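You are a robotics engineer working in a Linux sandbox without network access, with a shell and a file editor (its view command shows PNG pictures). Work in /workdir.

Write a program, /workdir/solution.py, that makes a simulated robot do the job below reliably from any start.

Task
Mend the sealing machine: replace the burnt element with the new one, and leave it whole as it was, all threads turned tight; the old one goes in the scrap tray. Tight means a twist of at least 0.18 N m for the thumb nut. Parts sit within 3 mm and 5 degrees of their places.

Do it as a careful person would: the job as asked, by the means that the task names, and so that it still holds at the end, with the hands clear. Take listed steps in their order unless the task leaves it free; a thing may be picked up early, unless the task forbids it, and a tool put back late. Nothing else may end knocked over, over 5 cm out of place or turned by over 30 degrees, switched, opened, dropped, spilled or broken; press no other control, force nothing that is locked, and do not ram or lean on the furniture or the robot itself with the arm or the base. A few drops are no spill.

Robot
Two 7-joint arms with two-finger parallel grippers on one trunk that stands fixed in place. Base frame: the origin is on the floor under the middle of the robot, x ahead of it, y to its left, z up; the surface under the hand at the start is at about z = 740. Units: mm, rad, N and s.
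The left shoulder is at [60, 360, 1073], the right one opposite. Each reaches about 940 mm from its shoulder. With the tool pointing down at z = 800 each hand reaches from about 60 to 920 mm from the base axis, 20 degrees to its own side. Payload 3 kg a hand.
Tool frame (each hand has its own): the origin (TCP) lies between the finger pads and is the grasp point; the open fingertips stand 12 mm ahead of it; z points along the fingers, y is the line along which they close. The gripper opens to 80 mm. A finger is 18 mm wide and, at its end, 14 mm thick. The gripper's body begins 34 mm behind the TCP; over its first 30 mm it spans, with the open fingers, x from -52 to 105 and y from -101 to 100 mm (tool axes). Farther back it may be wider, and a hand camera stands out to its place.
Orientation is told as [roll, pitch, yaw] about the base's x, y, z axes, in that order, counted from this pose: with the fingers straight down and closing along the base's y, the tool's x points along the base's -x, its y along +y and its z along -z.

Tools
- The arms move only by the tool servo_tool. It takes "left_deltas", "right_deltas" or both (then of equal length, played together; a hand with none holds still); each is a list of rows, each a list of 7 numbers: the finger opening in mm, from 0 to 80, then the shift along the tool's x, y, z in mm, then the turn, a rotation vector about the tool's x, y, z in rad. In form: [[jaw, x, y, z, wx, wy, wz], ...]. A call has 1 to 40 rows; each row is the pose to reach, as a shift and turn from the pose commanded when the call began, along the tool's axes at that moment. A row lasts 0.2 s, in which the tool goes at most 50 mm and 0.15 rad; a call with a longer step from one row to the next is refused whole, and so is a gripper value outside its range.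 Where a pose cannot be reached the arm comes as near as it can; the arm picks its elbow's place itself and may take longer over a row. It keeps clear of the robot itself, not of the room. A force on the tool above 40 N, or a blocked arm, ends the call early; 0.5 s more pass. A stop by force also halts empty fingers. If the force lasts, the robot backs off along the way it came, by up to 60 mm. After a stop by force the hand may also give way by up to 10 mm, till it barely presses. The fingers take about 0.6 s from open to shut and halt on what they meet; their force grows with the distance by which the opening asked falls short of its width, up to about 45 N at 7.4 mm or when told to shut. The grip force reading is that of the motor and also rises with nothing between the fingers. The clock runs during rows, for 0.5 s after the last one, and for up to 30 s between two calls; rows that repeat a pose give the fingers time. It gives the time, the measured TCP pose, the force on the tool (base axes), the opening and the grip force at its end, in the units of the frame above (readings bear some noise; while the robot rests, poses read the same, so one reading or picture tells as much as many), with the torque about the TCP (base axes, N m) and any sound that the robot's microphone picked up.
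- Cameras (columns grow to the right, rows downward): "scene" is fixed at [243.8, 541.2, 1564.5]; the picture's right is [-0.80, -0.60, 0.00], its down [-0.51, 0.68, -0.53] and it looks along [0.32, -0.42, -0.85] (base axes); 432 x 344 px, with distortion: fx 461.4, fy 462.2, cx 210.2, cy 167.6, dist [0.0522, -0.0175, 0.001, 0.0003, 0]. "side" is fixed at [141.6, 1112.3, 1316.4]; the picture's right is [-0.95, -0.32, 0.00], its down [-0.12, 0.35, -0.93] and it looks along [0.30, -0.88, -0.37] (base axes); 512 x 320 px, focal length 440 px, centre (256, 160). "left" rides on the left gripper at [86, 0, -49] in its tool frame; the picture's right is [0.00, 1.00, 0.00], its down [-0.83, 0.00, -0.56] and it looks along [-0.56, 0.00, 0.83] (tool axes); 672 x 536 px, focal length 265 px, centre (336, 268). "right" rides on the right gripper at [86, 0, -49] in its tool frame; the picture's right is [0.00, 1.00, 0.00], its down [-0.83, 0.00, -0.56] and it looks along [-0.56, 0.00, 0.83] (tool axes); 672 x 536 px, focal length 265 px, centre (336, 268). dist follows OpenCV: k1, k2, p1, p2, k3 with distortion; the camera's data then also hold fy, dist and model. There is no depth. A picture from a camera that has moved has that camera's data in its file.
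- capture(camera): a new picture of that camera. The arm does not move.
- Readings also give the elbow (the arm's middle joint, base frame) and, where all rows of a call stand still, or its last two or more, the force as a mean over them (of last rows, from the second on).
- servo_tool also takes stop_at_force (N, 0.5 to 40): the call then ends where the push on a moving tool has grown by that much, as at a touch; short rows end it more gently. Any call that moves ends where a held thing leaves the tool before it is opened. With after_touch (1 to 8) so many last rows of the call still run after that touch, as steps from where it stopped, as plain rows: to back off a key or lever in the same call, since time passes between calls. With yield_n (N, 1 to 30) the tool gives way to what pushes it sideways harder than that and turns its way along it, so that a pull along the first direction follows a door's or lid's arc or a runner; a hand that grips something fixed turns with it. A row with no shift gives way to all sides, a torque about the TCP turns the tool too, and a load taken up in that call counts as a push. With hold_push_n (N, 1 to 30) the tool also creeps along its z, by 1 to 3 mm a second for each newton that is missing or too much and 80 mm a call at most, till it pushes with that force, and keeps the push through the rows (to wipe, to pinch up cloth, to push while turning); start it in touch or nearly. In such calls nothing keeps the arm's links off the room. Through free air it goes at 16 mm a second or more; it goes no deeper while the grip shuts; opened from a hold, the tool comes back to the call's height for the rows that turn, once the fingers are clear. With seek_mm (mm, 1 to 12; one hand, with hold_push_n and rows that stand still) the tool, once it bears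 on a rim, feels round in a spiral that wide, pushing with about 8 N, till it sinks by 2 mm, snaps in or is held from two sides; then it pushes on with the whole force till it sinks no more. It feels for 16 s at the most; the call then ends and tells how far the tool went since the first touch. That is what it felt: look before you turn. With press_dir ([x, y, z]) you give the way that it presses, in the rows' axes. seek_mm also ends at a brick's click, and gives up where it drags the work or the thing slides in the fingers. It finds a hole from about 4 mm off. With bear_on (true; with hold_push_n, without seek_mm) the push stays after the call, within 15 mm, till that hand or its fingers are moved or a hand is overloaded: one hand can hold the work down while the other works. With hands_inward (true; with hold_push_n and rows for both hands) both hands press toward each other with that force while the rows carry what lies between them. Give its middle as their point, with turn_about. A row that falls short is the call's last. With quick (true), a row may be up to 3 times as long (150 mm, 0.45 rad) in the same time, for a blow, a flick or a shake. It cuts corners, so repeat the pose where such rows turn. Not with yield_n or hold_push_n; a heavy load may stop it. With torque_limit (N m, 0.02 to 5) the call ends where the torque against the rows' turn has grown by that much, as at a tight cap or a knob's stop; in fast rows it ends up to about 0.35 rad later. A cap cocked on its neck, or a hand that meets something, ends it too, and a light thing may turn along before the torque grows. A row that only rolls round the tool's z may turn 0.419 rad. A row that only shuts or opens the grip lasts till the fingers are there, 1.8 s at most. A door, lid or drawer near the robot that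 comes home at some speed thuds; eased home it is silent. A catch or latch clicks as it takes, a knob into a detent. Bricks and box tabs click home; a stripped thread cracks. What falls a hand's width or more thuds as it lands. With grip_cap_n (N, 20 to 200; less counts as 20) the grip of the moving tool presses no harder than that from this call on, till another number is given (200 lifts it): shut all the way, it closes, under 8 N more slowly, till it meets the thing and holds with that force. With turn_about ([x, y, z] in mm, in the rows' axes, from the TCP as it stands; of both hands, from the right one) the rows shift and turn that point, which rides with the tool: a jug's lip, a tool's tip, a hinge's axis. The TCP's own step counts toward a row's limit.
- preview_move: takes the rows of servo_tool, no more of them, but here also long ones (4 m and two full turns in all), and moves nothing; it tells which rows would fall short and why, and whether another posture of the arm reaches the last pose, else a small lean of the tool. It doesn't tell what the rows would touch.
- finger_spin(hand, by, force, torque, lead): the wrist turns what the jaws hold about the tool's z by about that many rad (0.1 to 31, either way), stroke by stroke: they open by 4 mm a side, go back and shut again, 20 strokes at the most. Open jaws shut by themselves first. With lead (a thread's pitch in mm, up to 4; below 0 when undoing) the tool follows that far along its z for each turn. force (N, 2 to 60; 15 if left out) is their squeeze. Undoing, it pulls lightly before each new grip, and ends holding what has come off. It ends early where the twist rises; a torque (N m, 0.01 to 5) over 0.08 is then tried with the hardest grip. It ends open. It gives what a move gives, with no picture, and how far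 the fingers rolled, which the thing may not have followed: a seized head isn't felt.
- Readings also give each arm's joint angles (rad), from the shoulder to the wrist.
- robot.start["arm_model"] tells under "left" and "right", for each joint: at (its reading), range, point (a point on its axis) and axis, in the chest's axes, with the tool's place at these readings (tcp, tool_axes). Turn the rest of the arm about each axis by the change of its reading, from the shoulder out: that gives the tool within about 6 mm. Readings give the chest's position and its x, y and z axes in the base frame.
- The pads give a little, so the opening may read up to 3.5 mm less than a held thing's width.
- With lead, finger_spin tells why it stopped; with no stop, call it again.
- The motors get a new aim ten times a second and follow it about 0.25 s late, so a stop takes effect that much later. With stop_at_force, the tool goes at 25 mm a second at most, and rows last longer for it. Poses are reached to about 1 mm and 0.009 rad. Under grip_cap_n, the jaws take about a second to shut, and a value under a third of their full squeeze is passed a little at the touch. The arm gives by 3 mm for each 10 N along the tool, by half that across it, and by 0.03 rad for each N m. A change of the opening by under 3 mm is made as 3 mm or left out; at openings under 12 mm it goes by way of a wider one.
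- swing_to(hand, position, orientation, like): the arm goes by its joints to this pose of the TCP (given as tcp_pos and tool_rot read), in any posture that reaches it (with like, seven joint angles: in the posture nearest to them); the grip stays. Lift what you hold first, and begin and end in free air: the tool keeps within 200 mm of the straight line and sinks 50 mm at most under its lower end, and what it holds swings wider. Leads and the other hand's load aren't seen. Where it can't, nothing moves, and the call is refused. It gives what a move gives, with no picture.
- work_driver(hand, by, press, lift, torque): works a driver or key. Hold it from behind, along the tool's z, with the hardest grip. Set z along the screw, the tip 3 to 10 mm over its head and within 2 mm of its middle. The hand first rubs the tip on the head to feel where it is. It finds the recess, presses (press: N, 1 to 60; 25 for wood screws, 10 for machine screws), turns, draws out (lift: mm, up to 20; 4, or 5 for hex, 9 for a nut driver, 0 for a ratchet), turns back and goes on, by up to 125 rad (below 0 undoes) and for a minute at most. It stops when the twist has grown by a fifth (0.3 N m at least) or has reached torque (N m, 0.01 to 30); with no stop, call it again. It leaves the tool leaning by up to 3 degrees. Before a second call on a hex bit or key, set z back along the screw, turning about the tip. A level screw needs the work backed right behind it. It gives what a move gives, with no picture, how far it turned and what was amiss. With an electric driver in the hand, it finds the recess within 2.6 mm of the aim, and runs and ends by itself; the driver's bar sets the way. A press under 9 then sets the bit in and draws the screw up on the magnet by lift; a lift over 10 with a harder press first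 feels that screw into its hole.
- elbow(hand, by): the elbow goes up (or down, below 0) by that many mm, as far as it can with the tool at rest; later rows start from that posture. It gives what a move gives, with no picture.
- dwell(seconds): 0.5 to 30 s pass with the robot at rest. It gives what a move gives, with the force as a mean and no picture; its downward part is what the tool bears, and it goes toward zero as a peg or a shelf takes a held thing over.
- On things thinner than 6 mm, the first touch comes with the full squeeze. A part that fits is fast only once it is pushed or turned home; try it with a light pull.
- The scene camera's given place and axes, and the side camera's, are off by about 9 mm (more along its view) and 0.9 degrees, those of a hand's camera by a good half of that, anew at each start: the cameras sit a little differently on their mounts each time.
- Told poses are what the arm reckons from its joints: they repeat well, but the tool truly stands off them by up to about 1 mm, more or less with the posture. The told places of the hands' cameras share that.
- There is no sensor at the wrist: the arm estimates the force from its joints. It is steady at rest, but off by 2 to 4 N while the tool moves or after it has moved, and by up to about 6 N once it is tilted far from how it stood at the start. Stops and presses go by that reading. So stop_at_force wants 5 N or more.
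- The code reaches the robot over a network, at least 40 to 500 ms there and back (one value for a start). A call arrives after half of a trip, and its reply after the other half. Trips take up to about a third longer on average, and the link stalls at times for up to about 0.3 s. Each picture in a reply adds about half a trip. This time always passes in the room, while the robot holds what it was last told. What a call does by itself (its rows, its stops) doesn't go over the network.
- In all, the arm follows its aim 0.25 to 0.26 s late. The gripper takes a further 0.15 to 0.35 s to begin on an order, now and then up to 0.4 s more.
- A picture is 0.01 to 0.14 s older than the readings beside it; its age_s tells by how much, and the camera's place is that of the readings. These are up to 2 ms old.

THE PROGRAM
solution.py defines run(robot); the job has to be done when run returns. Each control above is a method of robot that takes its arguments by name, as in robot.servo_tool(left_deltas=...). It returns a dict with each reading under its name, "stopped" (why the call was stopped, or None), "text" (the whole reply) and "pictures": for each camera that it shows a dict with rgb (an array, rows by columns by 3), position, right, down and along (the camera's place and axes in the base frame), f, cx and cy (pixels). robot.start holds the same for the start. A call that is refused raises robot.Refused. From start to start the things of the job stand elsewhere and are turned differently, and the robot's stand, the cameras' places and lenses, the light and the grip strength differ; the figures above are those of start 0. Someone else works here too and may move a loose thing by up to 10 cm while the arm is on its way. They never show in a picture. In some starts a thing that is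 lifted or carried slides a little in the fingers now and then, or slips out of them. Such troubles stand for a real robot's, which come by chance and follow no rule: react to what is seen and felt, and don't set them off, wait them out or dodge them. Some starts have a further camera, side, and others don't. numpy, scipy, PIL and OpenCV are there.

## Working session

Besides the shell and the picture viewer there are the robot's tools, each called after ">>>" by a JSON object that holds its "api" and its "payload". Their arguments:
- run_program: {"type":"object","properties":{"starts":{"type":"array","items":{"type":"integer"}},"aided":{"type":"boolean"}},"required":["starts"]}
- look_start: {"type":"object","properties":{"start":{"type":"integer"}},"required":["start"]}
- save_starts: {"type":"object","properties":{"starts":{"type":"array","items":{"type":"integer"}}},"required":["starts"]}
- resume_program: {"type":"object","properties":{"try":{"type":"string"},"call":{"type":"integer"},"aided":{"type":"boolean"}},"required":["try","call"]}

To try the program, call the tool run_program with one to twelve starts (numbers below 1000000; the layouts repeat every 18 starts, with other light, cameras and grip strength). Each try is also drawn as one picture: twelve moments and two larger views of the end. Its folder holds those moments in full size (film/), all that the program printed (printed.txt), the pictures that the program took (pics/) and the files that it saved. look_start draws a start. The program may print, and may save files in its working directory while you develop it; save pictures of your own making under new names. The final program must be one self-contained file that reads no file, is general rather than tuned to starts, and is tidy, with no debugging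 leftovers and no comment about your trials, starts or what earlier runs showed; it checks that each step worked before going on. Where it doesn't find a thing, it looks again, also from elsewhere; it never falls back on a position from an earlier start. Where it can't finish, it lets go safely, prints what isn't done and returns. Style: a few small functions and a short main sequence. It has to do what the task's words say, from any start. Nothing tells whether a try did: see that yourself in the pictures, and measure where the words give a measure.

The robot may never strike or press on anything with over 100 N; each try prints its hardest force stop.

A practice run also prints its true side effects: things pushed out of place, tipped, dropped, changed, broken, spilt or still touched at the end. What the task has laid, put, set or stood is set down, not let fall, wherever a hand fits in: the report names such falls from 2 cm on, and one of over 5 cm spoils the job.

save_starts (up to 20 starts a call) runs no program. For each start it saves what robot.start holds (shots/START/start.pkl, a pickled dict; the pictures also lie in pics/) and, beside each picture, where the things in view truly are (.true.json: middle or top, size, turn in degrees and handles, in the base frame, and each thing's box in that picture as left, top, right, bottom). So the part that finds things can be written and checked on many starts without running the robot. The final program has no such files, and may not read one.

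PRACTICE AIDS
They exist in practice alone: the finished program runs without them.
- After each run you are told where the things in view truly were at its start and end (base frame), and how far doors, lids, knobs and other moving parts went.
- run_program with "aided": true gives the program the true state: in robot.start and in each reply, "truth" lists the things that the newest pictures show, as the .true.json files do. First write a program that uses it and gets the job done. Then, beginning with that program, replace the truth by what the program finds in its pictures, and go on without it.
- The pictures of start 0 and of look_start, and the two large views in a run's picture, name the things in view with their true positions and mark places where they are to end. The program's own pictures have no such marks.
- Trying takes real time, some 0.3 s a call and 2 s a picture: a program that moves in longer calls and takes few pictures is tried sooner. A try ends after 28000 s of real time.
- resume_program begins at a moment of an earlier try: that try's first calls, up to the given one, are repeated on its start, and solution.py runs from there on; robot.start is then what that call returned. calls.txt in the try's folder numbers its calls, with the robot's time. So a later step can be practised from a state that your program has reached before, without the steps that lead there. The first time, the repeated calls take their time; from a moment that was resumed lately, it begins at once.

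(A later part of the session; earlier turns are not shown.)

```bash
cd /workdir; cat src/3_* src/4_*
```

```text
# ---------------------------------------------------------------- pictures

CELL = 3
GRID = np.mgrid[150:990:CELL, -780:870:CELL, 0:1.0][..., 0].transpose(1, 2, 0)


def told_pose(picture):
    matrix = pose(*picture["position"])
    axes = np.c_[picture["right"], picture["down"], picture["along"]]
    matrix[:3, :3] = Rotation.from_matrix(axes).as_matrix()
    return matrix


class View:
    """One picture of a hand's camera."""

    def __init__(self, picture, hand):
        self.rgb, self.hand = picture["rgb"], hand
        self.focal, self.centre = picture["f"], np.array([picture["cx"], picture["cy"]])
        self.told = told_pose(picture)
        self.gripper = hand.pose, fingers(hand.width)
        shade = cv2.GaussianBlur(12 * np.sqrt(self.rgb.astype("f4") + 4), (0, 0), 0.7)
        self.slopes = [cv2.Sobel(shade, -1, *d) / 8 for d in ((1, 0), (0, 1))]

    @property
    def camera(self):
        return self.told @ self.hand.mount

    def project(self, points):
        """Pixels of points in the base frame, their depths, and whether they are in the picture."""
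        local = apply(inv(self.camera), points)
        depth = np.maximum(local[..., 2], 1)
        pixels = self.centre + self.focal * local[..., :2] / depth[..., None]
        inside = (depth > 15) & (np.abs(pixels - self.centre) < self.centre - 3).all(-1)
        return pixels, depth, inside

    def hidden(self, points, bodies):
        """Which points lie behind the gripper or behind bodies, a list of (pose, solids)."""
        hidden = np.zeros(len(points), bool)
        for place, solids in [self.gripper, *bodies]:
            local, eye = apply(inv(place), points), apply(inv(place), self.camera[:3, 3])
            for solid in solids:
                hidden[~hidden] = solid.hides(local[~hidden], eye)
        return hidden

    def from_above(self, z):
        """Colours a, b and log brightness on the GRID at height z, and which cells are seen."""
        points = GRID + [0, 0, z]
        pixels, _, seen = self.project(points)
        seen[seen] = ~self.hidden(points[seen], [])
        red, green, blue = np.log(sample(cv2.blur(self.rgb, (2, 2)), pixels + 0.5) + 3.0).transpose(2, 0, 1)
        return red - green - self.hand.cast[0], blue - green - self.hand.cast[1], green, seen

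    def outline(self, bodies, others):
        """Points every few pixels along the visible edges of bodies, and the edges' directions."""
        eye = self.camera[:3, 3]
        ends = np.vstack([apply(place, solid.edges(apply(inv(place), eye)))
                          for place, solids in bodies for solid in solids])
        counts = np.ceil(norm(ends[:, 1] - ends[:, 0], axis=1) / 0.7).astype(int)
        steps = np.repeat((ends[:, 1] - ends[:, 0]) / counts[:, None], counts, axis=0)
        number = np.arange(len(steps)) - np.repeat(np.cumsum(counts) - counts, counts)
        points = np.repeat(ends[:, 0], counts, axis=0) + (number[:, None] + 0.5) * steps
        pixels, _, inside = self.project(points)
        run = np.cumsum(norm(self.project(points + steps)[0] - pixels, axis=1) * inside)
        keep = np.diff(run // 4, prepend=0) > 0
        keep[keep] = ~self.hidden(points[keep], [*bodies, *others])
        return points[keep], steps[keep]

    def probe(self, origin, points, steps, reach):
        """Edge strength across the outline, reach pixels both ways in steps of a half, and the
        pixels by which each outline point moves for each coordinate of the pose origin."""
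        pixels, depth, _ = self.project(points)
        plane = np.cross(points - self.camera[:3, 3], steps)
        plane /= norm(plane @ self.camera[:3, :2], axis=1, keepdims=True) + 1e-9
        across = plane @ self.camera[:3, :2]
        shift = plane @ origin[:3, :3] * (self.focal / depth)[:, None]
        motion = np.c_[shift, np.cross(apply(inv(origin), points), shift)[:, ::-1]]
        line = pixels[:, None] + np.arange(-2 * reach, 2 * reach + 1)[:, None] / 2 * across[:, None]
        along = across[:, None, ::-1] * [1, -1]
        gx, gy = [sum(sample(slope, line + k * along) for k in (-1.2, 0, 1.2)) / 3
                  for slope in self.slopes]
        nx, ny = across.T[..., None, None]
        strength = norm(gx * nx + gy * ny, axis=2) - 0.7 * norm(gy * nx - gx * ny, axis=2)
        return ndimage.white_tophat(np.maximum(strength, 0), (1, 15)), motion


def sample(image, pixels):
    return cv2.remap(image, pixels.astype("f4"), None, cv2.INTER_CUBIC)


def best_guess(strength, motion, spread):
    """The change of pose within spread that lays the most of the outline on edges."""
    middle = strength.shape[1] // 2
    blur = np.median(norm(motion * spread, axis=1)) / 6
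    merit = ndimage.gaussian_filter1d(strength / (strength + 6), max(blur, 0.8), axis=1)
    scaled = motion * (spread + 1e-6)
    leverage = (scaled @ inv(scaled.T @ scaled + 10 * np.eye(6)) * scaled).sum(1)
    leverage = np.minimum(leverage, 8 * leverage.mean())
    some = RANDOM.choice(len(motion), 400, p=leverage / leverage.sum())
    guesses = RANDOM.uniform(-1, 1, (2500, 6)) * spread
    index = np.clip(2 * motion[some] @ guesses.T + middle + 0.5, 0, 2 * middle).astype(int)
    return guesses[np.take_along_axis(merit[some], index, 1).sum(0).argmax()]


def nearest_edges(strength):
    """For each outline point, the offset in pixels of the likeliest edge, and trust in it."""
    offsets = (np.arange(strength.shape[1]) - strength.shape[1] // 2)[1:-1] / 2
    left, top, right = strength[:, :-2], strength[:, 1:-1], strength[:, 2:]
    peaks = np.where((top > left) & (top >= right), top, 0)
    best = np.arange(len(top)), (np.sqrt(peaks) * np.exp(-(offsets / 2.5) ** 2)).argmax(1)
    fine = (left - right)[best] / np.minimum((left - 2 * top + right)[best], -1e-6) / 4
    return offsets[best[1]] + np.clip(fine, -0.5, 0.5), np.clip((peaks[best] - 0.7) / 3, 0, 1)


def adjustment(strength, motion, spread, drift, width):
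    """The small change of pose that lays the outline on the edges within about width pixels, and
    how well each point then lies on one. drift is the change that was made before."""
    offsets, trust = nearest_edges(strength)
    change = np.zeros(6)
    for _ in range(6):
        weight = trust / (1 + ((offsets - motion @ change) / width) ** 2) ** 2 / 4
        change = np.linalg.solve(motion.T * weight @ motion + np.diag(spread ** -2),
                                 motion.T @ (weight * offsets) - drift / spread ** 2)
    return change, trust * np.exp(-(offsets - motion @ change) ** 4)


def fit(views, guess, pieces, spread, others=()):
    """Refine the pose of pieces, a list of (offset, solids), that is known to within spread.

    Returns the pose, and the share of the outline that lies on edges.
    """
    spread, place = np.array(spread, float), guess
    for reach, scale in (36, 1), (20, 0.5), (30, np.eye(6)[0]), (10, 0.2), (4, 1.5), (4, 0.8), (4, 0.5):
        bodies = [(place @ offset, solids) for offset, solids in pieces]
        outlines = [(view, *view.outline(bodies, others)) for view in views]
        probes = [view.probe(place, points, steps, reach) for view, points, steps in outlines if len(points) > 11]
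        if not probes:
            return guess, 0
        strength, motion = map(np.vstack, zip(*probes))
        if reach > 4:
            change = best_guess(strength, motion, spread * scale)
        else:
            change, hits = adjustment(strength, motion, spread, coords(inv(guess) @ place), scale)
        place = place @ pose(*change)
    say = motion[:, :2] ** 2 + 0.015 * (motion[:, :2] ** 2).mean()
    in_sight = len(hits) / sum(len(view.outline(bodies, [])[0]) for view in views)
    return place, np.sqrt(np.prod(hits @ say / say.sum(0))) * min(1, 2.5 * in_sight)


def candidates(view, thing, height, count=3):
    """Rough poses at which patches of the thing's colour and size lie at this height."""
    middle, half = (thing.low + thing.high)[:2] / 2, (thing.high - thing.low)[:2] / 2
    patches = np.ones(GRID.shape[:2], "f4")
    bottom, top = np.percentile(thing.solids[0].ends[..., 2], [0, 100])
    for z in (bottom, top) if top - bottom > 20 else (top,):
        a, b, light, seen = view.from_above(height + z)
        contrast = ndimage.white_tophat(light, 17) - ndimage.black_tophat(light, 17)
        mask = ndimage.binary_closing(thing.colour(a, b, contrast) & seen, iterations=int(half[1] / 5))
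        patches *= ndimage.binary_fill_holes(mask)
    steps = np.arange(-int(norm(half) / CELL) - 5, int(norm(half) / CELL) + 6) * CELL
    stencil = np.dstack([*np.meshgrid(steps, steps, indexing="ij"), np.zeros((len(steps),) * 2)])
    yaws = np.arange(0, np.pi, 0.05) if thing.symmetry < 3 else [0]
    scores = []
    for yaw in yaws:
        beyond = (np.abs(apply(pose(yaw=-yaw), stencil)[..., :2]) - half).max(-1)
        inner, rim = beyond < 0, (beyond >= 0) & (beyond < 12)
        scores.append(cv2.filter2D(patches, -1, (inner / inner.sum() - rim / rim.sum()).astype("f4")))
    score, turn = np.max(scores, 0), np.argmax(scores, 0)
    for _ in range(count):
        cell = np.unravel_index(score.argmax(), score.shape)
        if score[cell] < 0.2:
            return
        for flip in (0, np.pi) if thing.symmetry == 1 else (0,):
            yield pose(*GRID[cell][:2], height, yaws[turn[cell]] - flip) @ pose(*-middle)
        score[norm(GRID - GRID[cell], axis=2) < 30] = 0



# ---------------------------------------------------------------- hands

CARRY, HIGH = 900, 1000
TO_TOOL = np.array([-1, 1, -1, -1, 1, -1])
STROKE = 1.1


class Hand:
    """One arm with its gripper and camera.

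    mount is the camera's true pose against its told one, cast the table's colour in it.
    """

    def __init__(self, robot, name, side):
        self.robot, self.name, self.side = robot, name, side
        self.home, self.front = pose(386, 340 * side, 1110), np.array([430, 25 + 275 * side, CARRY])
        self.jaw, self.mount, self.cast = 80, np.eye(4), np.zeros(2)
        self.read(robot.start)
        self.bracket = inv(self.pose) @ told_pose(robot.start["pictures"][name])

    def read(self, reply):
        self.pose = pose(*reply[self.name + "_tcp_pos"], *reply[self.name + "_tool_rot"][::-1])
        self.width = reply[self.name + "_width"]
        self.joints = np.array(reply[self.name + "_joint angles"])

    def look(self):
        picture = self.robot.capture(camera=self.name)["pictures"][self.name]
        self.pose = told_pose(picture) @ inv(self.bracket)
        return View(picture, self)

    def posture(self, poses):
        """Distance from the shoulder, the yaw that suits the wrist best, and the turn from that."""
        x, y = poses[..., 0, 3] - 60, poses[..., 1, 3] - 360 * self.side
        easy = np.arctan2(y, x) - self.side * np.pi / 4
        return np.hypot(x, y), easy, wrap(np.arctan2(poses[..., 1, 0], poses[..., 0, 0]) - easy)

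    def slack(self, poses):
        """How far, roughly in mm, poses lie within the arm's range."""
        reach, _, turn = self.posture(poses)
        return np.minimum(240 - np.abs(reach - 540), 100 * (2.75 - np.abs(turn)))

    def unwound(self, place):
        """The coordinates of a pose, with the yaw as the wrist has to count it."""
        values, (_, easy, turn) = coords(place), self.posture(place)
        values[3] = easy + (turn if place is self.pose else np.clip(turn, -2.8, 2.8))
        return values

    def play(self, steps, jaws=None, **options):
        """Go through poses that are counted from the present one. Tells why it stopped, if so."""
        jaws = jaws or [self.jaw] * len(steps)
        shifts = [np.r_[s[:3, 3], Rotation.from_matrix(s[:3, :3]).as_rotvec()] for s in steps]
        options[self.name + "_deltas"] = np.c_[jaws, shifts * TO_TOOL].tolist()
        reply = self.robot.servo_tool(**options)
        self.jaw = jaws[-1]
        self.read(reply)
        if "left the tool" in str(reply["stopped"]):
            self.read(self.robot.dwell(seconds=1))
            raise Trouble(f"a part slipped out of the {self.name} hand")
        return reply["stopped"]

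    def path(self, goal, pace):
        """Poses on the straight way to goal, pace mm apart."""
        start, end = self.unwound(self.pose), self.unwound(goal)
        count = int(min(37, max(norm((end - start)[:3]) / pace, norm((end - start)[3:]) / 0.135))) + 1
        return np.array([pose(*values) for values in np.linspace(start, end, count + 1)[1:]])

    def move(self, goal, pace=45, **stops):
        """Go straight to goal, by pace mm a row. Only a move with stops may end short of it."""
        path = inv(self.pose) @ self.path(goal, pace)
        stopped = self.play([*path, path[-1], path[-1]], **stops)
        if not stops and (stopped or norm((self.pose - goal)[:3, 3]) > 15):
            raise Trouble(f"the {self.name} hand did not get through")
        if goal[2, 3] > CARRY - 5 and abs(self.joints[2]) > 0.22:
            self.swing(self.pose)
        return stopped

    def swing(self, goal):
        """Go to goal by the joints and with the elbow upright, if the arm can.

        On straight ways the elbow drifts out sideways, most of all close to the trunk.
        """
        (_, easy, turn), values = self.posture(goal), coords(goal).tolist()
        like = self.joints * [0, 1, 0, 1, 0, 1, 0]
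        like[[0, 6]] = np.array([-easy, turn]) * self.side - np.pi / 4
        try:
            self.read(self.robot.swing_to(hand=self.name, position=values[:3],
                                          orientation=values[:2:-1], like=like.tolist()))
        except self.robot.Refused:
            return False
        return True

    def rise(self, by, pace=15, **stops):
        return self.move(pose(z=by) @ self.pose, pace, **stops)

    def travel(self, goal):
        """Go to a goal in free air. Low ways that are long or turn much lead by the front."""
        if self.pose[2, 3] < CARRY - 15:
            self.rise(CARRY - self.pose[2, 3])
        start, end = self.unwound(self.pose), self.unwound(goal)
        far = norm((end - start)[:2]) > 160 or abs(end[3] - start[3]) > 0.7
        detour = [pose(*self.front, *values[3:]) for values in (start, end) if far and values[2] < HIGH]
        for place in *detour, goal:
            if max(self.pose[2, 3], place[2, 3]) < HIGH or not self.swing(place):
                self.move(place)

    def settle(self, goal, span):
        """Correct place and yaw, till points span mm ahead and behind lie as close as they can."""
        for tolerance in np.arange(0.35, 1.3, 0.08):
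            x, y, _, yaw = coords(inv(level(self.pose)) @ level(goal))[:4]
            if np.hypot(x, abs(y) + abs(yaw) * span) < tolerance:
                return
            self.move(level(self.pose) @ pose(x, y, 0, yaw) @ inv(level(self.pose)) @ self.pose)

    def feel_in(self):
        """Press down lightly and feel round, till what is held sinks into its place."""
        self.play([np.eye(4)] * 2, hold_push_n=8, seek_mm=3)

    def wiggle(self, pivot, by):
        """Press down lightly and turn to and fro about a point pivot mm ahead."""
        yaws = by * np.sin(np.linspace(0, 2 * np.pi, 25))
        self.play([pose(pivot) @ pose(yaw=yaw) @ pose(-pivot) for yaw in [*yaws, 0, 0]], hold_push_n=7)

    def grip(self, opening, squeeze=200):
        self.play([np.eye(4)] * 2, [opening] * 2, grip_cap_n=squeeze)

    def twirl(self, middle, turns, width):
        """Turn a nut anticlockwise, in short strokes to both sides of the pose middle."""
        strokes, sweep = round(abs(turns) * 2 * np.pi / STROKE), np.sign(turns) * STROKE
        stroke = [pose(yaw=-sweep * k / 3) for k in (0, 1, 2, 3, 3, 2, 1, 0)]
        self.grip(width + 8)
        self.move(middle @ pose(yaw=sweep / 2))
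        self.settle(middle @ pose(yaw=sweep / 2), 0)
        for done in range(0, strokes, 5):
            count = min(5, strokes - done)
            if self.play(stroke * count, ([width + 8] * 4 + [0] * 4) * count, grip_cap_n=200):
                raise Trouble("the fingers were stopped at the nut")
            if abs(self.width - width) > 4:
                raise Trouble("the nut is not between the fingers")

    def wrench(self, torque):
        """Give a nut a last short turn and let go. Tells whether the twist rose to torque."""
        reply = self.robot.finger_spin(hand=self.name, by=0.7, force=45, torque=torque, lead=1)
        self.read(reply)
        self.jaw = self.width
        return "twist" in str(reply["stopped"])
```

```bash
cd /workdir; cat src/5_* src/6_*
```

```text
# ---------------------------------------------------------------- the table

def table_colour(view):
    a, b, _, seen = view.from_above(TABLE)
    middle = seen & (np.abs(GRID[..., :2] - [600, 0]) < [150, 550]).all(-1)
    return view.hand.cast + [np.median(a[middle]), np.median(b[middle])]


def clearance(blocked, poses, low, high):
    """For each pose, how far a rectangle in its frame keeps from the blocked cells of the GRID."""
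    distance = ndimage.distance_transform_edt(~blocked) - ndimage.distance_transform_edt(blocked)
    sides = [np.linspace(low[k], high[k], int((high[k] - low[k]) / 12) + 2) for k in (0, 1)]
    points = poses[:, :2] @ np.array(list(product(*sides, [0], [1]))).T
    cells = (points.transpose(1, 0, 2) - GRID[0, 0, :2, None, None]) / CELL
    return CELL * ndimage.map_coordinates(distance, cells, order=0).min(1)


class Chart:
    """Where a view shows the table bare, and where it shows something unknown standing."""

    def __init__(self, view, things):
        a, b, light, seen = view.from_above(TABLE)
        tint = np.hypot(cv2.blur(a, (3, 3)), cv2.blur(b, (3, 3)))
        plain = seen & (tint < 0.08) & (ndimage.gaussian_gradient_magnitude(light, 1) < 0.04)
        areas, _ = ndimage.label(ndimage.binary_opening(plain, iterations=2))
        self.bare = areas == np.bincount(areas[areas > 0]).argmax()
        self.things = things
        boxes = [(t.pose, [block(*np.c_[t.low - 25, t.high + 25])]) for t in things]
        known = seen & view.hidden((GRID + [0, 0, TABLE]).reshape(-1, 3), boxes).reshape(seen.shape)
        ahead = self.bare & (np.abs(GRID[..., 1] - view.hand.front[1]) < 100)
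        self.edge = np.percentile(GRID[ahead if ahead.any() else self.bare][:, 0], 0.5)
        unknown = ~self.bare & ~known & (GRID[..., 0] > self.edge + 20)
        self.unknown = ndimage.binary_opening(unknown, iterations=3)

    def room(self, hand, poses):
        """How much room the gripper and its camera have in each of these poses."""
        tall = self.unknown.copy()
        for thing in self.things:
            if thing.carrier is not hand and thing.pose[2, 3] + thing.high[2] > poses[0, 2, 3] + 29:
                tall |= thing.covers(GRID)
        return np.minimum.reduce([clearance(tall, poses, (-33, -101), (52, 101)),
                                  clearance(tall, poses, (-105, -25), (-33, 25)), hand.slack(poses)])

    def headroom(self, poses, opening):
        """How far the gripper stays above all else in each of these poses."""
        tops = [thing.relief(GRID) for thing in self.things if not getattr(thing, "astray", False)]
        relief = ndimage.grey_dilation(np.max([*tops, TABLE + 60 * self.unknown], 0), 2)
        points = poses[:, :3, :3] @ underside(opening).T + poses[:, :3, 3:]
        cells = (points[:, :2].transpose(1, 0, 2) - GRID[0, 0, :2, None, None]) / CELL
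        return (points[:, 2] - ndimage.map_coordinates(relief, cells, order=0, cval=TABLE)).min(1)

    def lets_through(self, part, poses):
        """Whether the hand can carry part through these poses, high above the known things."""
        return min(self.room(part.hand, poses).min(),
                   clearance(self.unknown, poses @ part.offset, part.low, part.high).min()) > 20

    def free_grip(self, part):
        """A pose and an opening with which the hand gets at part, however that lies."""
        middle, choices = pose(z=part.grip[2, 3]), []
        turns = part.turns() if part.symmetry > 1 else [np.eye(4), HALF_TURN]
        for turn, x in product(turns, np.unique(np.linspace(-1, 1, 5) * part.leeway)):
            spot = part.pose @ turn @ pose(x) @ middle
            *place, pitch, roll = coords(spot)
            for lean, share, lift in product((0, 0.3, -0.3, 0.55, -0.55), (1, 0.7, 0.4, 0), (0, 2, 4, 7)):
                cost = abs(x) / 20 + 8 * abs(lean) + 25 * abs(roll) * (1 - share) + lift
                if lift < part.high[2] - part.grip[2, 3] + 9:
                    choices.append((cost, pose(*place, pitch + lean, roll * share) @ pose(z=lift)))
        costs, poses = map(np.array, zip(*choices))
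        for opening in part.width + 20, part.width + 12, part.width + 6:
            free = (self.headroom(poses, opening) > 0.5) & (part.hand.slack(poses) > -40)
            if free.any():
                costs = costs + np.abs(part.hand.posture(poses)[2]) - self.headroom(poses, opening + 10).clip(-2, 0)
                return poses[free][costs[free].argmin()], opening
        raise Trouble(f"the fingers cannot get at the {part.name}")

    def free_place(self, part):
        """A pose on the bare table at which part can be laid down and picked up again."""
        hand, taken = part.hand, ~self.bare
        for thing in self.things:
            taken |= thing.covers(GRID) & (thing is not part)
        draws = RANDOM.uniform([250, 120, TABLE, -np.pi], [820, 760, TABLE, np.pi], (6000, 4))
        places = np.array([pose(*draw) for draw in draws * [1, hand.side, 1, 1]])
        grips = places @ part.grip
        on_the_way = grips.copy()
        on_the_way[:, :3, 3] = 0.7 * grips[:, :3, 3] + 0.3 * hand.front + [0, 0, CARRY]
        room = np.min([self.room(hand, poses) for poses in (grips, places @ inv(part.offset), on_the_way)], 0)
        room = np.minimum(room, clearance(taken, places, part.low, part.high) - 10)
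        if room.max() < 0:
            raise Trouble(f"there is no room for the {part.name}")
        way = norm(places[:, :2, 3] - hand.front[:2], axis=1)
        turn = np.abs(hand.posture(places)[2]) + norm((places - part.pose)[:, :2, 0], axis=1)
        return places[(np.minimum(room, 28) - 0.04 * way - 2 * turn).argmax()]


# ---------------------------------------------------------------- the job

BED = 798
THREAD = 6
TIGHT = 0.25
FAINT, SEEN, SURE = 0.3, 0.42, 0.6
ROUGHLY = [20, 20, 10, 0.08, 0.015, 0.015]
LYING = [20, 12, 2, 0.08, 0.015, 0.015]
FALLEN = [12, 10, 10, 0.08, 0.13, 0.3]
CLOSELY = [3, 3, 0.5, 0.02, 0.003, 0.003]
PERCHED = [4, 4, 6, 0.03, 0.06, 0.02]
HELD = [1.5, 0.6, 1, 0.006, 0.012, 0.006]
SLID = [8, 1, 5, 0.01, 0.1, 0.01]
ASKEW = [6, 3, 5, 0.02, 0.2, 0.3]


def persist(action, *arguments, tries=8):
    """Call action, and again when it meets with trouble."""
    for left in reversed(range(tries)):
        try:
            return action(*arguments)
        except Trouble as trouble:
            if not left:
                raise
            print(f"Trying again: {trouble}.")


class Bench:
    """The two hands, and all that is known of the things before them."""

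    def __init__(self, robot):
        self.hands = left, right = Hand(robot, "left", 1), Hand(robot, "right", -1)
        self.machine = Thing("machine", MACHINE, "blue", BED, symmetry=1)
        self.tray = Thing("scrap tray", TRAY, "red")
        self.rest = Thing("spares rest", [block(110, 25, (0, 16))], "orange")
        self.arm = Part("press arm", ARM, "blue and black", right, pose(z=13, yaw=np.pi), 30,
                        pose(-5, 0, 25), 32, leeway=15, symmetry=1)
        self.nuts = [Part("thumb nut", NUT, "brass", hand, pose(x, 0, 5 + THREAD, yaw), 10,
                          pose(z=14.5), 24.6, leeway=0, symmetry=8)
                     for hand, x, yaw in ((right, 117, np.pi), (left, -117, 0))]
        self.frame = Part("clamp frame", FRAME, "steel", left, pose(z=2), 19, pose(-28, 0, 14), 47.6)
        self.cover = Part("tape cover", COVER, "orange", left, pose(), 12, pose(z=16), 20.7, squeeze=20)
        self.old = Part("burnt element", ELEMENT, "dark", right, HALF_TURN, 14, pose(z=14.5), 13.3,
                        squeeze=20)
        self.new = Part("new element", ELEMENT, "white", left, pose(), 14, pose(-12, 0, 14.5), 13.3,
                        squeeze=20, height=TABLE + 16)
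        self.parts = [self.arm, *self.nuts, self.frame, self.cover, self.old, self.new]
        for part in self.parts[:-1]:
            part.carrier, part.offset = self.machine, part.seat @ pose(z=-THREAD * (part in self.nuts))
        self.chart = None

    def known(self):
        return [t for t in (self.machine, self.tray, self.rest, *self.parts) if t.offset is not None]

    def borne_by(self, carrier):
        return [part for part in self.parts if part.carrier is carrier]

    def pieces(self, thing):
        """Offsets and solids of thing and of the parts that it bears."""
        return [(np.eye(4), thing.solids)] + [(part.offset, part.solids) for part in self.borne_by(thing)]

    # ------------------------------------------------------------ finding things

    def bodies(self, but):
        return [(thing.pose, thing.solids) for thing in self.known() if thing is not but]

    def match(self, views, thing, guess, spread):
        return fit(views, guess, self.pieces(thing)[:1], spread, self.bodies(but=thing))

    def likely(self, thing, place):
        """Whether a free-standing thing can have got to place."""
        if thing.offset is None:
            return True
        if thing is self.machine:
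            return place[:, 0] @ thing.pose[:, 0] > 0
        return norm((place - thing.pose)[:2, 3]) < 220 and not any(
            other.covers(place[:3, 3]) for other in (self.machine, self.tray) if other is not thing)

    def spot(self, view, thing):
        """Look for a free-standing thing where it was, and then all over the picture."""
        matches = [] if thing.offset is None else [self.match([view], thing, thing.pose, CLOSELY)]
        if not matches or matches[0][1] < SURE:
            heights = {thing.height, TABLE} if thing is self.new else {thing.height}
            guesses = [guess for height in heights for guess in candidates(view, thing, height)]
            matches += [fit([view], guess, self.pieces(thing), ROUGHLY) if thing is self.machine
                        else self.match([view], thing, guess, LYING)
                        for guess in guesses + [place for place, _ in matches]]
        for place, quality in sorted(matches, key=itemgetter(1), reverse=True):
            if quality > SEEN and self.likely(thing, place):
                thing.put(level(place, BED) if thing is self.machine else thing.nearest(place, thing.pose))
                return True
        return False

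    def spot_fallen(self, views, part):
        """Look for a part that may lie on other things, or lean on them, or have rolled over."""
        middle = pose(z=part.high[2] / 2)
        leans = [(0, 0), (0.22, 0), (-0.22, 0), (0, 0.8), (0, -0.8)] + [(0, np.pi)] * (part is self.arm)
        guesses = [guess @ middle @ pose(0, 0, 0, 0, *lean) @ inv(middle)
                   for view, height in product(views, (TABLE, TABLE + 22, TABLE + 44, BED + 9))
                   for guess in candidates(view, part, height, 2) for lean in leans
                   if norm((guess - part.pose)[:2, 3]) < 260]
        matches = [self.match(views, part, guess, FALLEN) for guess in [part.pose, *guesses]]
        place, quality = max(matches, key=itemgetter(1))
        if quality > SEEN:
            part.put(self.match(views, part, place, CLOSELY)[0])
        return quality > SEEN

    def refine(self, view, thing, spread, wider=None, guesses=()):
        """Measure a thing's pose. If in doubt, try other guesses too, with a wider spread."""
        place, quality = self.match([view], thing, thing.pose, spread)
        for guess in guesses if quality < SURE else ():
            rival, merit = self.match([view], thing, guess, wider)
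            if merit - 0.1 > quality:
                place, quality = rival, merit - 0.1
        if thing is self.machine and quality > FAINT:
            thing.put(level(place, BED))
        elif quality > SEEN:
            thing.put(place, thing.carrier)
        else:
            return False
        return True

    def measure(self, view, thing):
        if not self.refine(view, thing, CLOSELY, PERCHED, [thing.pose] * (thing is not self.machine)):
            raise Trouble(f"the {thing.name} is not where it was")

    def inspect(self, part, spread):
        """Measure how part lies in the fingers: it may have slid or swung in them."""
        view = part.hand.look()
        swings = [part.hand.pose @ pose(pitch=0.15 * k) @ part.offset for k in range(-3, 4)]
        self.refine(view, part, HELD, spread, swings)

    def search(self, hand, thing):
        """Look for thing from high up, from one place after another."""
        lookouts = [hand.home, pose(386, 120 * hand.side, 1110), pose(560, 300 * hand.side, 1080),
                    pose(520, 120 * hand.side, 1080, -0.6 * hand.side)]
        for lookout in lookouts[1:] + lookouts[:1] if thing is self.machine else lookouts:
            hand.travel(lookout)
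            view = hand.look()
            if self.spot(view, thing):
                return view
        raise Trouble(f"the {thing.name} is not to be seen")

    def locate(self, hand, thing, stand):
        """Find thing from close by. stand is where the hand looks from, in the thing's frame."""
        for _ in range(4):
            expected = thing.pose
            hand.travel(level(expected @ stand, CARRY))
            view = hand.look()
            if not self.spot(view, thing):
                self.search(hand, thing)
            elif thing.apart(expected, thing.pose) < 25:
                self.measure(view, thing)
                return view
        raise Trouble(f"the {thing.name} is not seen clearly")

    def find(self, part, stand):
        """Find a loose part. Unless it is seen to lie upright, it counts as astray."""
        part.astray = True
        self.locate(part.hand, part, stand)
        part.astray = False

    def calibrate(self, hand):
        """Find how the camera truly sits, from views of the machine from opposite sides."""
        machine, marks = self.machine, [[117, 0, 0], [-117, 0, 0], [0, 60, 0], [0, -60, 0]]
        views = [self.search(hand, machine)]
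        for yaw in np.pi / 2, -np.pi / 2:
            hand.move(machine.pose @ pose(z=127, yaw=yaw))
            views.append(hand.look())
            if not self.spot(views[-1], machine):
                raise Trouble("the machine is not where it was")

        def mismatch(values):
            mount, place = pose(*values[:6]), machine.pose @ pose(*values[6:8], 0, values[8])
            gaps = [weight * apply(view.told @ mount @ sight - place, marks).ravel()
                    for view, sight, weight in zip(views, sights, (0.3, 1, 1))]
            return np.r_[np.concatenate(gaps), values[:6] / [20, 20, 20, 0.03, 0.03, 0.03]]

        for spread in ROUGHLY, [2, 2, 2, 0.01, 0.005, 0.005]:
            sights = [inv(v.camera) @ fit([v], machine.pose, self.pieces(machine), spread)[0] for v in views]
            result = least_squares(mismatch, np.zeros(9), x_scale="jac")
            hand.mount = pose(*result.x[:6])
            machine.put(machine.pose @ pose(*result.x[6:8], 0, result.x[8]))
        if np.abs(result.fun[:-6]).max() > 1.5:
            hand.mount = np.eye(4)
            raise Trouble("the views of the machine do not agree")

    def survey(self):
        self.withdraw()
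        for hand, thing in zip(self.hands, (self.new, self.tray)):
            view = hand.look()
            hand.cast = table_colour(view)
            hand.front[0] = np.clip(Chart(view, []).edge + 110, 420, 560)
            persist(self.calibrate, hand)
            self.search(hand, thing)
            hand.travel(hand.home)
        self.rest.put(level(self.new.pose, TABLE))

    # ------------------------------------------------------------ handling parts

    def withdraw(self):
        """Take the hands that bear no part out of the way, and open them."""
        for hand in self.hands:
            if any(map(self.holds, self.borne_by(hand))):
                continue
            if hand.jaw < hand.width - 2:
                hand.grip(hand.width + 8)
            if norm(hand.pose - hand.home) > 10:
                hand.travel(hand.home)
            if hand.jaw < 80:
                hand.grip(80)

    def holds(self, part):
        """Whether part is in the fingers. One that has slipped out is to be sought below them."""
        if part.carrier is part.hand and part.hand.width < 5:
            self.lose(part)
        return part.carrier is part.hand

    def lose(self, part):
        part.put(level(part.pose, TABLE))
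        part.astray = True

    def grasp_pose(self, part):
        """The hand's pose on a part. A nut is always gripped at the height of its thread's end."""
        grasp = part.pose @ part.grip
        if part.carrier is self.machine:
            return level(grasp, max(grasp[2, 3], BED + (part.seat @ part.grip)[2, 3]))
        return level(grasp)

    def descend(self, part, grasp, opening):
        """Bring the open fingers from above to grasp, feeling for anything in their way."""
        hand, above = part.hand, grasp @ pose(z=max(38, BED + 24 - grasp[2, 3]))
        hand.jaw = opening
        hand.move(level(above, max(above[2, 3], CARRY - 20)))
        hand.move(above, 20)
        hand.move(grasp, 5, stop_at_force=8)

    def reach_for(self, part):
        """Bring the open fingers round a part."""
        hand, stand = part.hand, part.grip @ pose(40 * (part in self.nuts))
        if part.carrier is self.machine:
            view = self.locate(hand, self.machine, part.seat @ stand)
            if not self.refine(view, part, CLOSELY, PERCHED, [part.pose]):
                self.lose(part)
                raise Trouble(f"the {part.name} is not in its place")
        else:
            places = part.pose @ part.turns()
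            room = np.minimum(self.chart.room(hand, places @ part.grip), 20)
            part.put(places[(room + 15 * (np.arange(len(room)) == 0)).argmax()])
            self.find(part, stand)
        self.descend(part, self.grasp_pose(part), part.width + 20)
        self.measure(hand.look(), part)
        if norm((hand.pose - self.grasp_pose(part))[:2, 3]) > 4 or (hand.pose - self.grasp_pose(part))[2, 3] > 4:
            part.astray = part.carrier is None
            raise Trouble(f"the fingers did not get round the {part.name}")
        hand.settle(self.grasp_pose(part), 40)

    def lift(self, part, offset):
        """Raise a part that has been gripped, and that lies at offset in the fingers."""
        hand = part.hand
        if not -5 < hand.width - part.width < 8 or hand.rise(3, 1, stop_at_force=18):
            hand.grip(hand.width + 12)
            raise Trouble(f"the {part.name} does not come up")
        if part.carrier is None and part.pose[2, 3] < TABLE + 8:
            self.chart.bare |= part.covers(GRID, 30) & ~self.chart.unknown
        part.put(part.nearest(hand.pose @ offset, hand.pose), hand)
        hand.rise(part.entry, 3)
        hand.rise(CARRY - hand.pose[2, 3], 25)

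    def take(self, part):
        self.reach_for(part)
        if part in self.nuts and part.carrier is self.machine:
            self.unscrew(part)
        else:
            part.hand.grip(0, part.squeeze)
        x, _, z = (inv(part.hand.pose) @ part.pose)[:3, 3]
        self.lift(part, inv(part.grip) if part in self.nuts else pose(x, 0, z))

    def look_round(self, part):
        """Find a part that has gone astray, from three sides of where it is thought to be."""
        hand, (x, y) = part.hand, part.pose[:2, 3]
        views = [hand.look()]
        for yaw in hand.posture(part.pose)[1] + hand.side * np.pi / 4 + np.array([-1, 0, 1]):
            stands = np.array([pose(x, y, CARRY + 50, yaw) @ pose(-back) for back in (20, 60, 100)])
            hand.travel(stands[np.minimum(self.chart.room(hand, stands), 20).argmax()])
            views.append(hand.look())
        if not self.spot_fallen(views[1:], part):
            self.search(hand, part)
            raise Trouble(f"the {part.name} was not near by")
        self.chart = Chart(views[0], self.known())

    def retrieve(self, part):
        """Pick up a part that has gone astray, and lay it down where it is easy to get at."""
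        hand, seat = part.hand, self.machine.pose @ part.seat
        self.look_round(part)
        if part.apart(seat, part.nearest(part.pose, seat)) < 7:
            part.put(part.nearest(part.pose, seat), self.machine)
            return
        grasp, opening = self.chart.free_grip(part)
        hand.travel(level(grasp, CARRY))
        self.descend(part, grasp, opening)
        hand.grip(0, part.squeeze)
        self.lift(part, inv(grasp) @ part.pose)
        self.inspect(part, ASKEW)
        self.set_down(part, self.chart.free_place(part))

    def hold_pose(self, part, place):
        """The hand's pose that brings part to place. Past some lean, the table has to level it."""
        *position, pitch, roll = coords(place @ inv(part.offset))
        return pose(*position, np.clip(pitch, -0.2, 0.55), np.clip(roll, -0.54, 0.54))

    def bring(self, part, place, carrier):
        """Carry part to just above place."""
        hand, above = part.hand, self.hold_pose(part, place)
        above[2, 3] = CARRY
        (hand.move if self.chart.lets_through(part, hand.path(above, 30)) else hand.travel)(above)
        for height in part.entry + 8, part.entry + 2:
            self.inspect(part, SLID)
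            if carrier and norm(coords(part.offset)[4:]) > 0.11:
                raise Trouble(f"the {part.name} has swung in the fingers")
            if hand.move(pose(z=height) @ self.hold_pose(part, place), 5, stop_at_force=10):
                self.chart.bare &= ~part.covers(GRID, 20)
                raise Trouble(f"something is in the way of the {part.name}")

    def lower(self, part, place):
        """Lower part till it touches. Tells how far from the height of place it then is."""
        hand, goal = part.hand, self.hold_pose(part, place)
        hand.settle(goal, part.high[0])
        hand.rise((goal - hand.pose)[2, 3] - 8, 1, stop_at_force=6)
        return abs(hand.pose - goal)[2, 3]

    def insert(self, part, place):
        """Lower part into its seat. Where it catches, feel for the way in."""
        hand, gap = part.hand, self.lower(part, place)
        for sweep in 0.012, 0.022:
            if gap > 2.5:
                hand.wiggle(100, sweep) if part is self.arm else hand.feel_in()
                gap = abs(part.pose - place)[2, 3]
        return gap < 3.5

    def set_down(self, part, place, carrier=None):
        """Carry part to place, lower it till it rests there, and let go."""
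        hand = part.hand
        self.bring(part, place, carrier)
        rests = self.insert(part, place) if carrier else self.lower(part, place) < 6.5
        if not self.holds(part) or not rests:
            hand.rise(part.entry, 4)
            raise Trouble(f"the {part.name} does not go down")
        hand.grip(hand.width + 10, part.squeeze)
        part.put(place, carrier)
        if part in self.nuts and carrier:
            self.run_down(part)
        hand.move(hand.pose @ pose(z=30), 10)

    def unscrew(self, nut):
        """Turn a nut till a light pull lifts it. It stays in the fingers."""
        hand, middle = nut.hand, self.grasp_pose(nut)
        turns = np.clip((nut.seat - nut.offset)[2, 3], 0, THREAD) + 0.4
        for _ in range(10):
            hand.twirl(middle, turns, nut.width)
            before = hand.pose
            hand.rise(3, 1, stop_at_force=12)
            if (hand.pose - before)[2, 3] > 1.6:
                return
            turns = 0.7
        raise Trouble("a thumb nut does not come off")

    def run_down(self, nut):
        """Screw a nut down till it all but bears: tightened alone, it would tip the frame up."""
        nut.hand.twirl(self.grasp_pose(nut), 0.5 - THREAD, nut.width)
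        nut.hand.grip(nut.width + 8)
        nut.offset = nut.seat @ pose(z=0.5 - THREAD)

    def check_seat(self, view, part):
        expected = part.offset
        self.measure(view, part)
        if part.apart(expected, part.offset) > 2.8:
            raise Trouble(f"the {part.name} does not sit right")

    # ------------------------------------------------------------ the steps

    def prepare(self, part):
        """Get part to lie well, clear the bench of both hands and chart the table."""
        if self.holds(part):
            self.set_down(part, self.chart.free_place(part))
        self.withdraw()
        if part.astray:
            self.retrieve(part)
            self.withdraw()
        self.chart = Chart(part.hand.look(), self.known())

    def park(self, part):
        self.prepare(part)
        if part.carrier is self.machine:
            self.take(part)
            self.set_down(part, self.chart.free_place(part))
            self.find(part, part.grip)

    def scrap(self, part):
        hand, spots = part.hand, np.array([t @ pose(x, 0, 4) for x in (0, 12, -12) for t in self.tray.turns()])

        def room(grip):
            return np.minimum(self.chart.room(hand, self.tray.pose @ spots @ grip), 30)

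        self.prepare(part)
        part.grip = max((pose(x, 0, 14.5) for x in (0, 30, -30, 65)), key=lambda grip: room(grip).max())
        self.take(part)
        self.locate(hand, self.tray, spots[room(part.grip).argmax()] @ part.grip)
        self.set_down(part, level(self.tray.pose, TABLE) @ spots[room(part.grip).argmax()])
        self.measure(self.locate(hand, self.tray, inv(self.tray.pose) @ hand.pose), part)
        if not self.tray.covers(apply(part.pose, [part.low, part.high])).all():
            raise Trouble(f"the {part.name} is not in the tray")

    def refit(self, part):
        hand, stand = part.hand, part.seat @ part.grip @ pose(40 * (part in self.nuts))
        self.prepare(part)
        self.locate(hand, self.machine, stand)
        self.take(part)
        self.set_down(part, self.machine.pose @ part.seat, self.machine)
        self.check_seat(self.locate(hand, self.machine, stand), part)

    def tighten(self, nut):
        if nut.carrier is not self.machine or (nut.seat - nut.offset)[2, 3] < THREAD - 2.8:
            self.refit(nut)
        self.withdraw()
        self.reach_for(nut)
        hand, middle = nut.hand, self.grasp_pose(nut)
        for _ in range(8):
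            hand.twirl(middle, -0.5, nut.width)
            hand.grip(nut.width + 8)
            hand.move(middle @ pose(yaw=0.4))
            if hand.wrench(TIGHT):
                hand.move(middle)
                nut.offset = level(nut.offset, nut.seat[2, 3] - THREAD)
                return self.check_seat(hand.look(), nut)
        raise Trouble("a thumb nut does not get tight")

    def finish(self):
        """Put down whatever is still in the fingers, and take the hands away."""
        for part in self.parts:
            if self.holds(part):
                persist(self.prepare, part)
        self.withdraw()


def run(robot):
    bench = Bench(robot)
    fittings = [bench.arm, *bench.nuts, bench.frame, bench.cover]
    steps = [(bench.park, part) for part in fittings] + [(bench.scrap, bench.old)]
    steps += [(bench.refit, part) for part in [bench.new, *fittings[:0:-1]]]
    steps += [(bench.tighten, nut) for nut in bench.nuts] + [(bench.refit, bench.arm)]
    try:
        bench.survey()
        while steps:
            persist(*steps[0])
            steps.pop(0)
    except (Trouble, robot.Refused) as trouble:
        print(f"Stopped: {trouble}. Not done:", ", ".join(f"{s.__name__} the {p.name}" for s, p in steps))
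    try:
        bench.finish()
    except (Trouble, robot.Refused) as trouble:
        print(f"The hands are not clear: {trouble}.")
```

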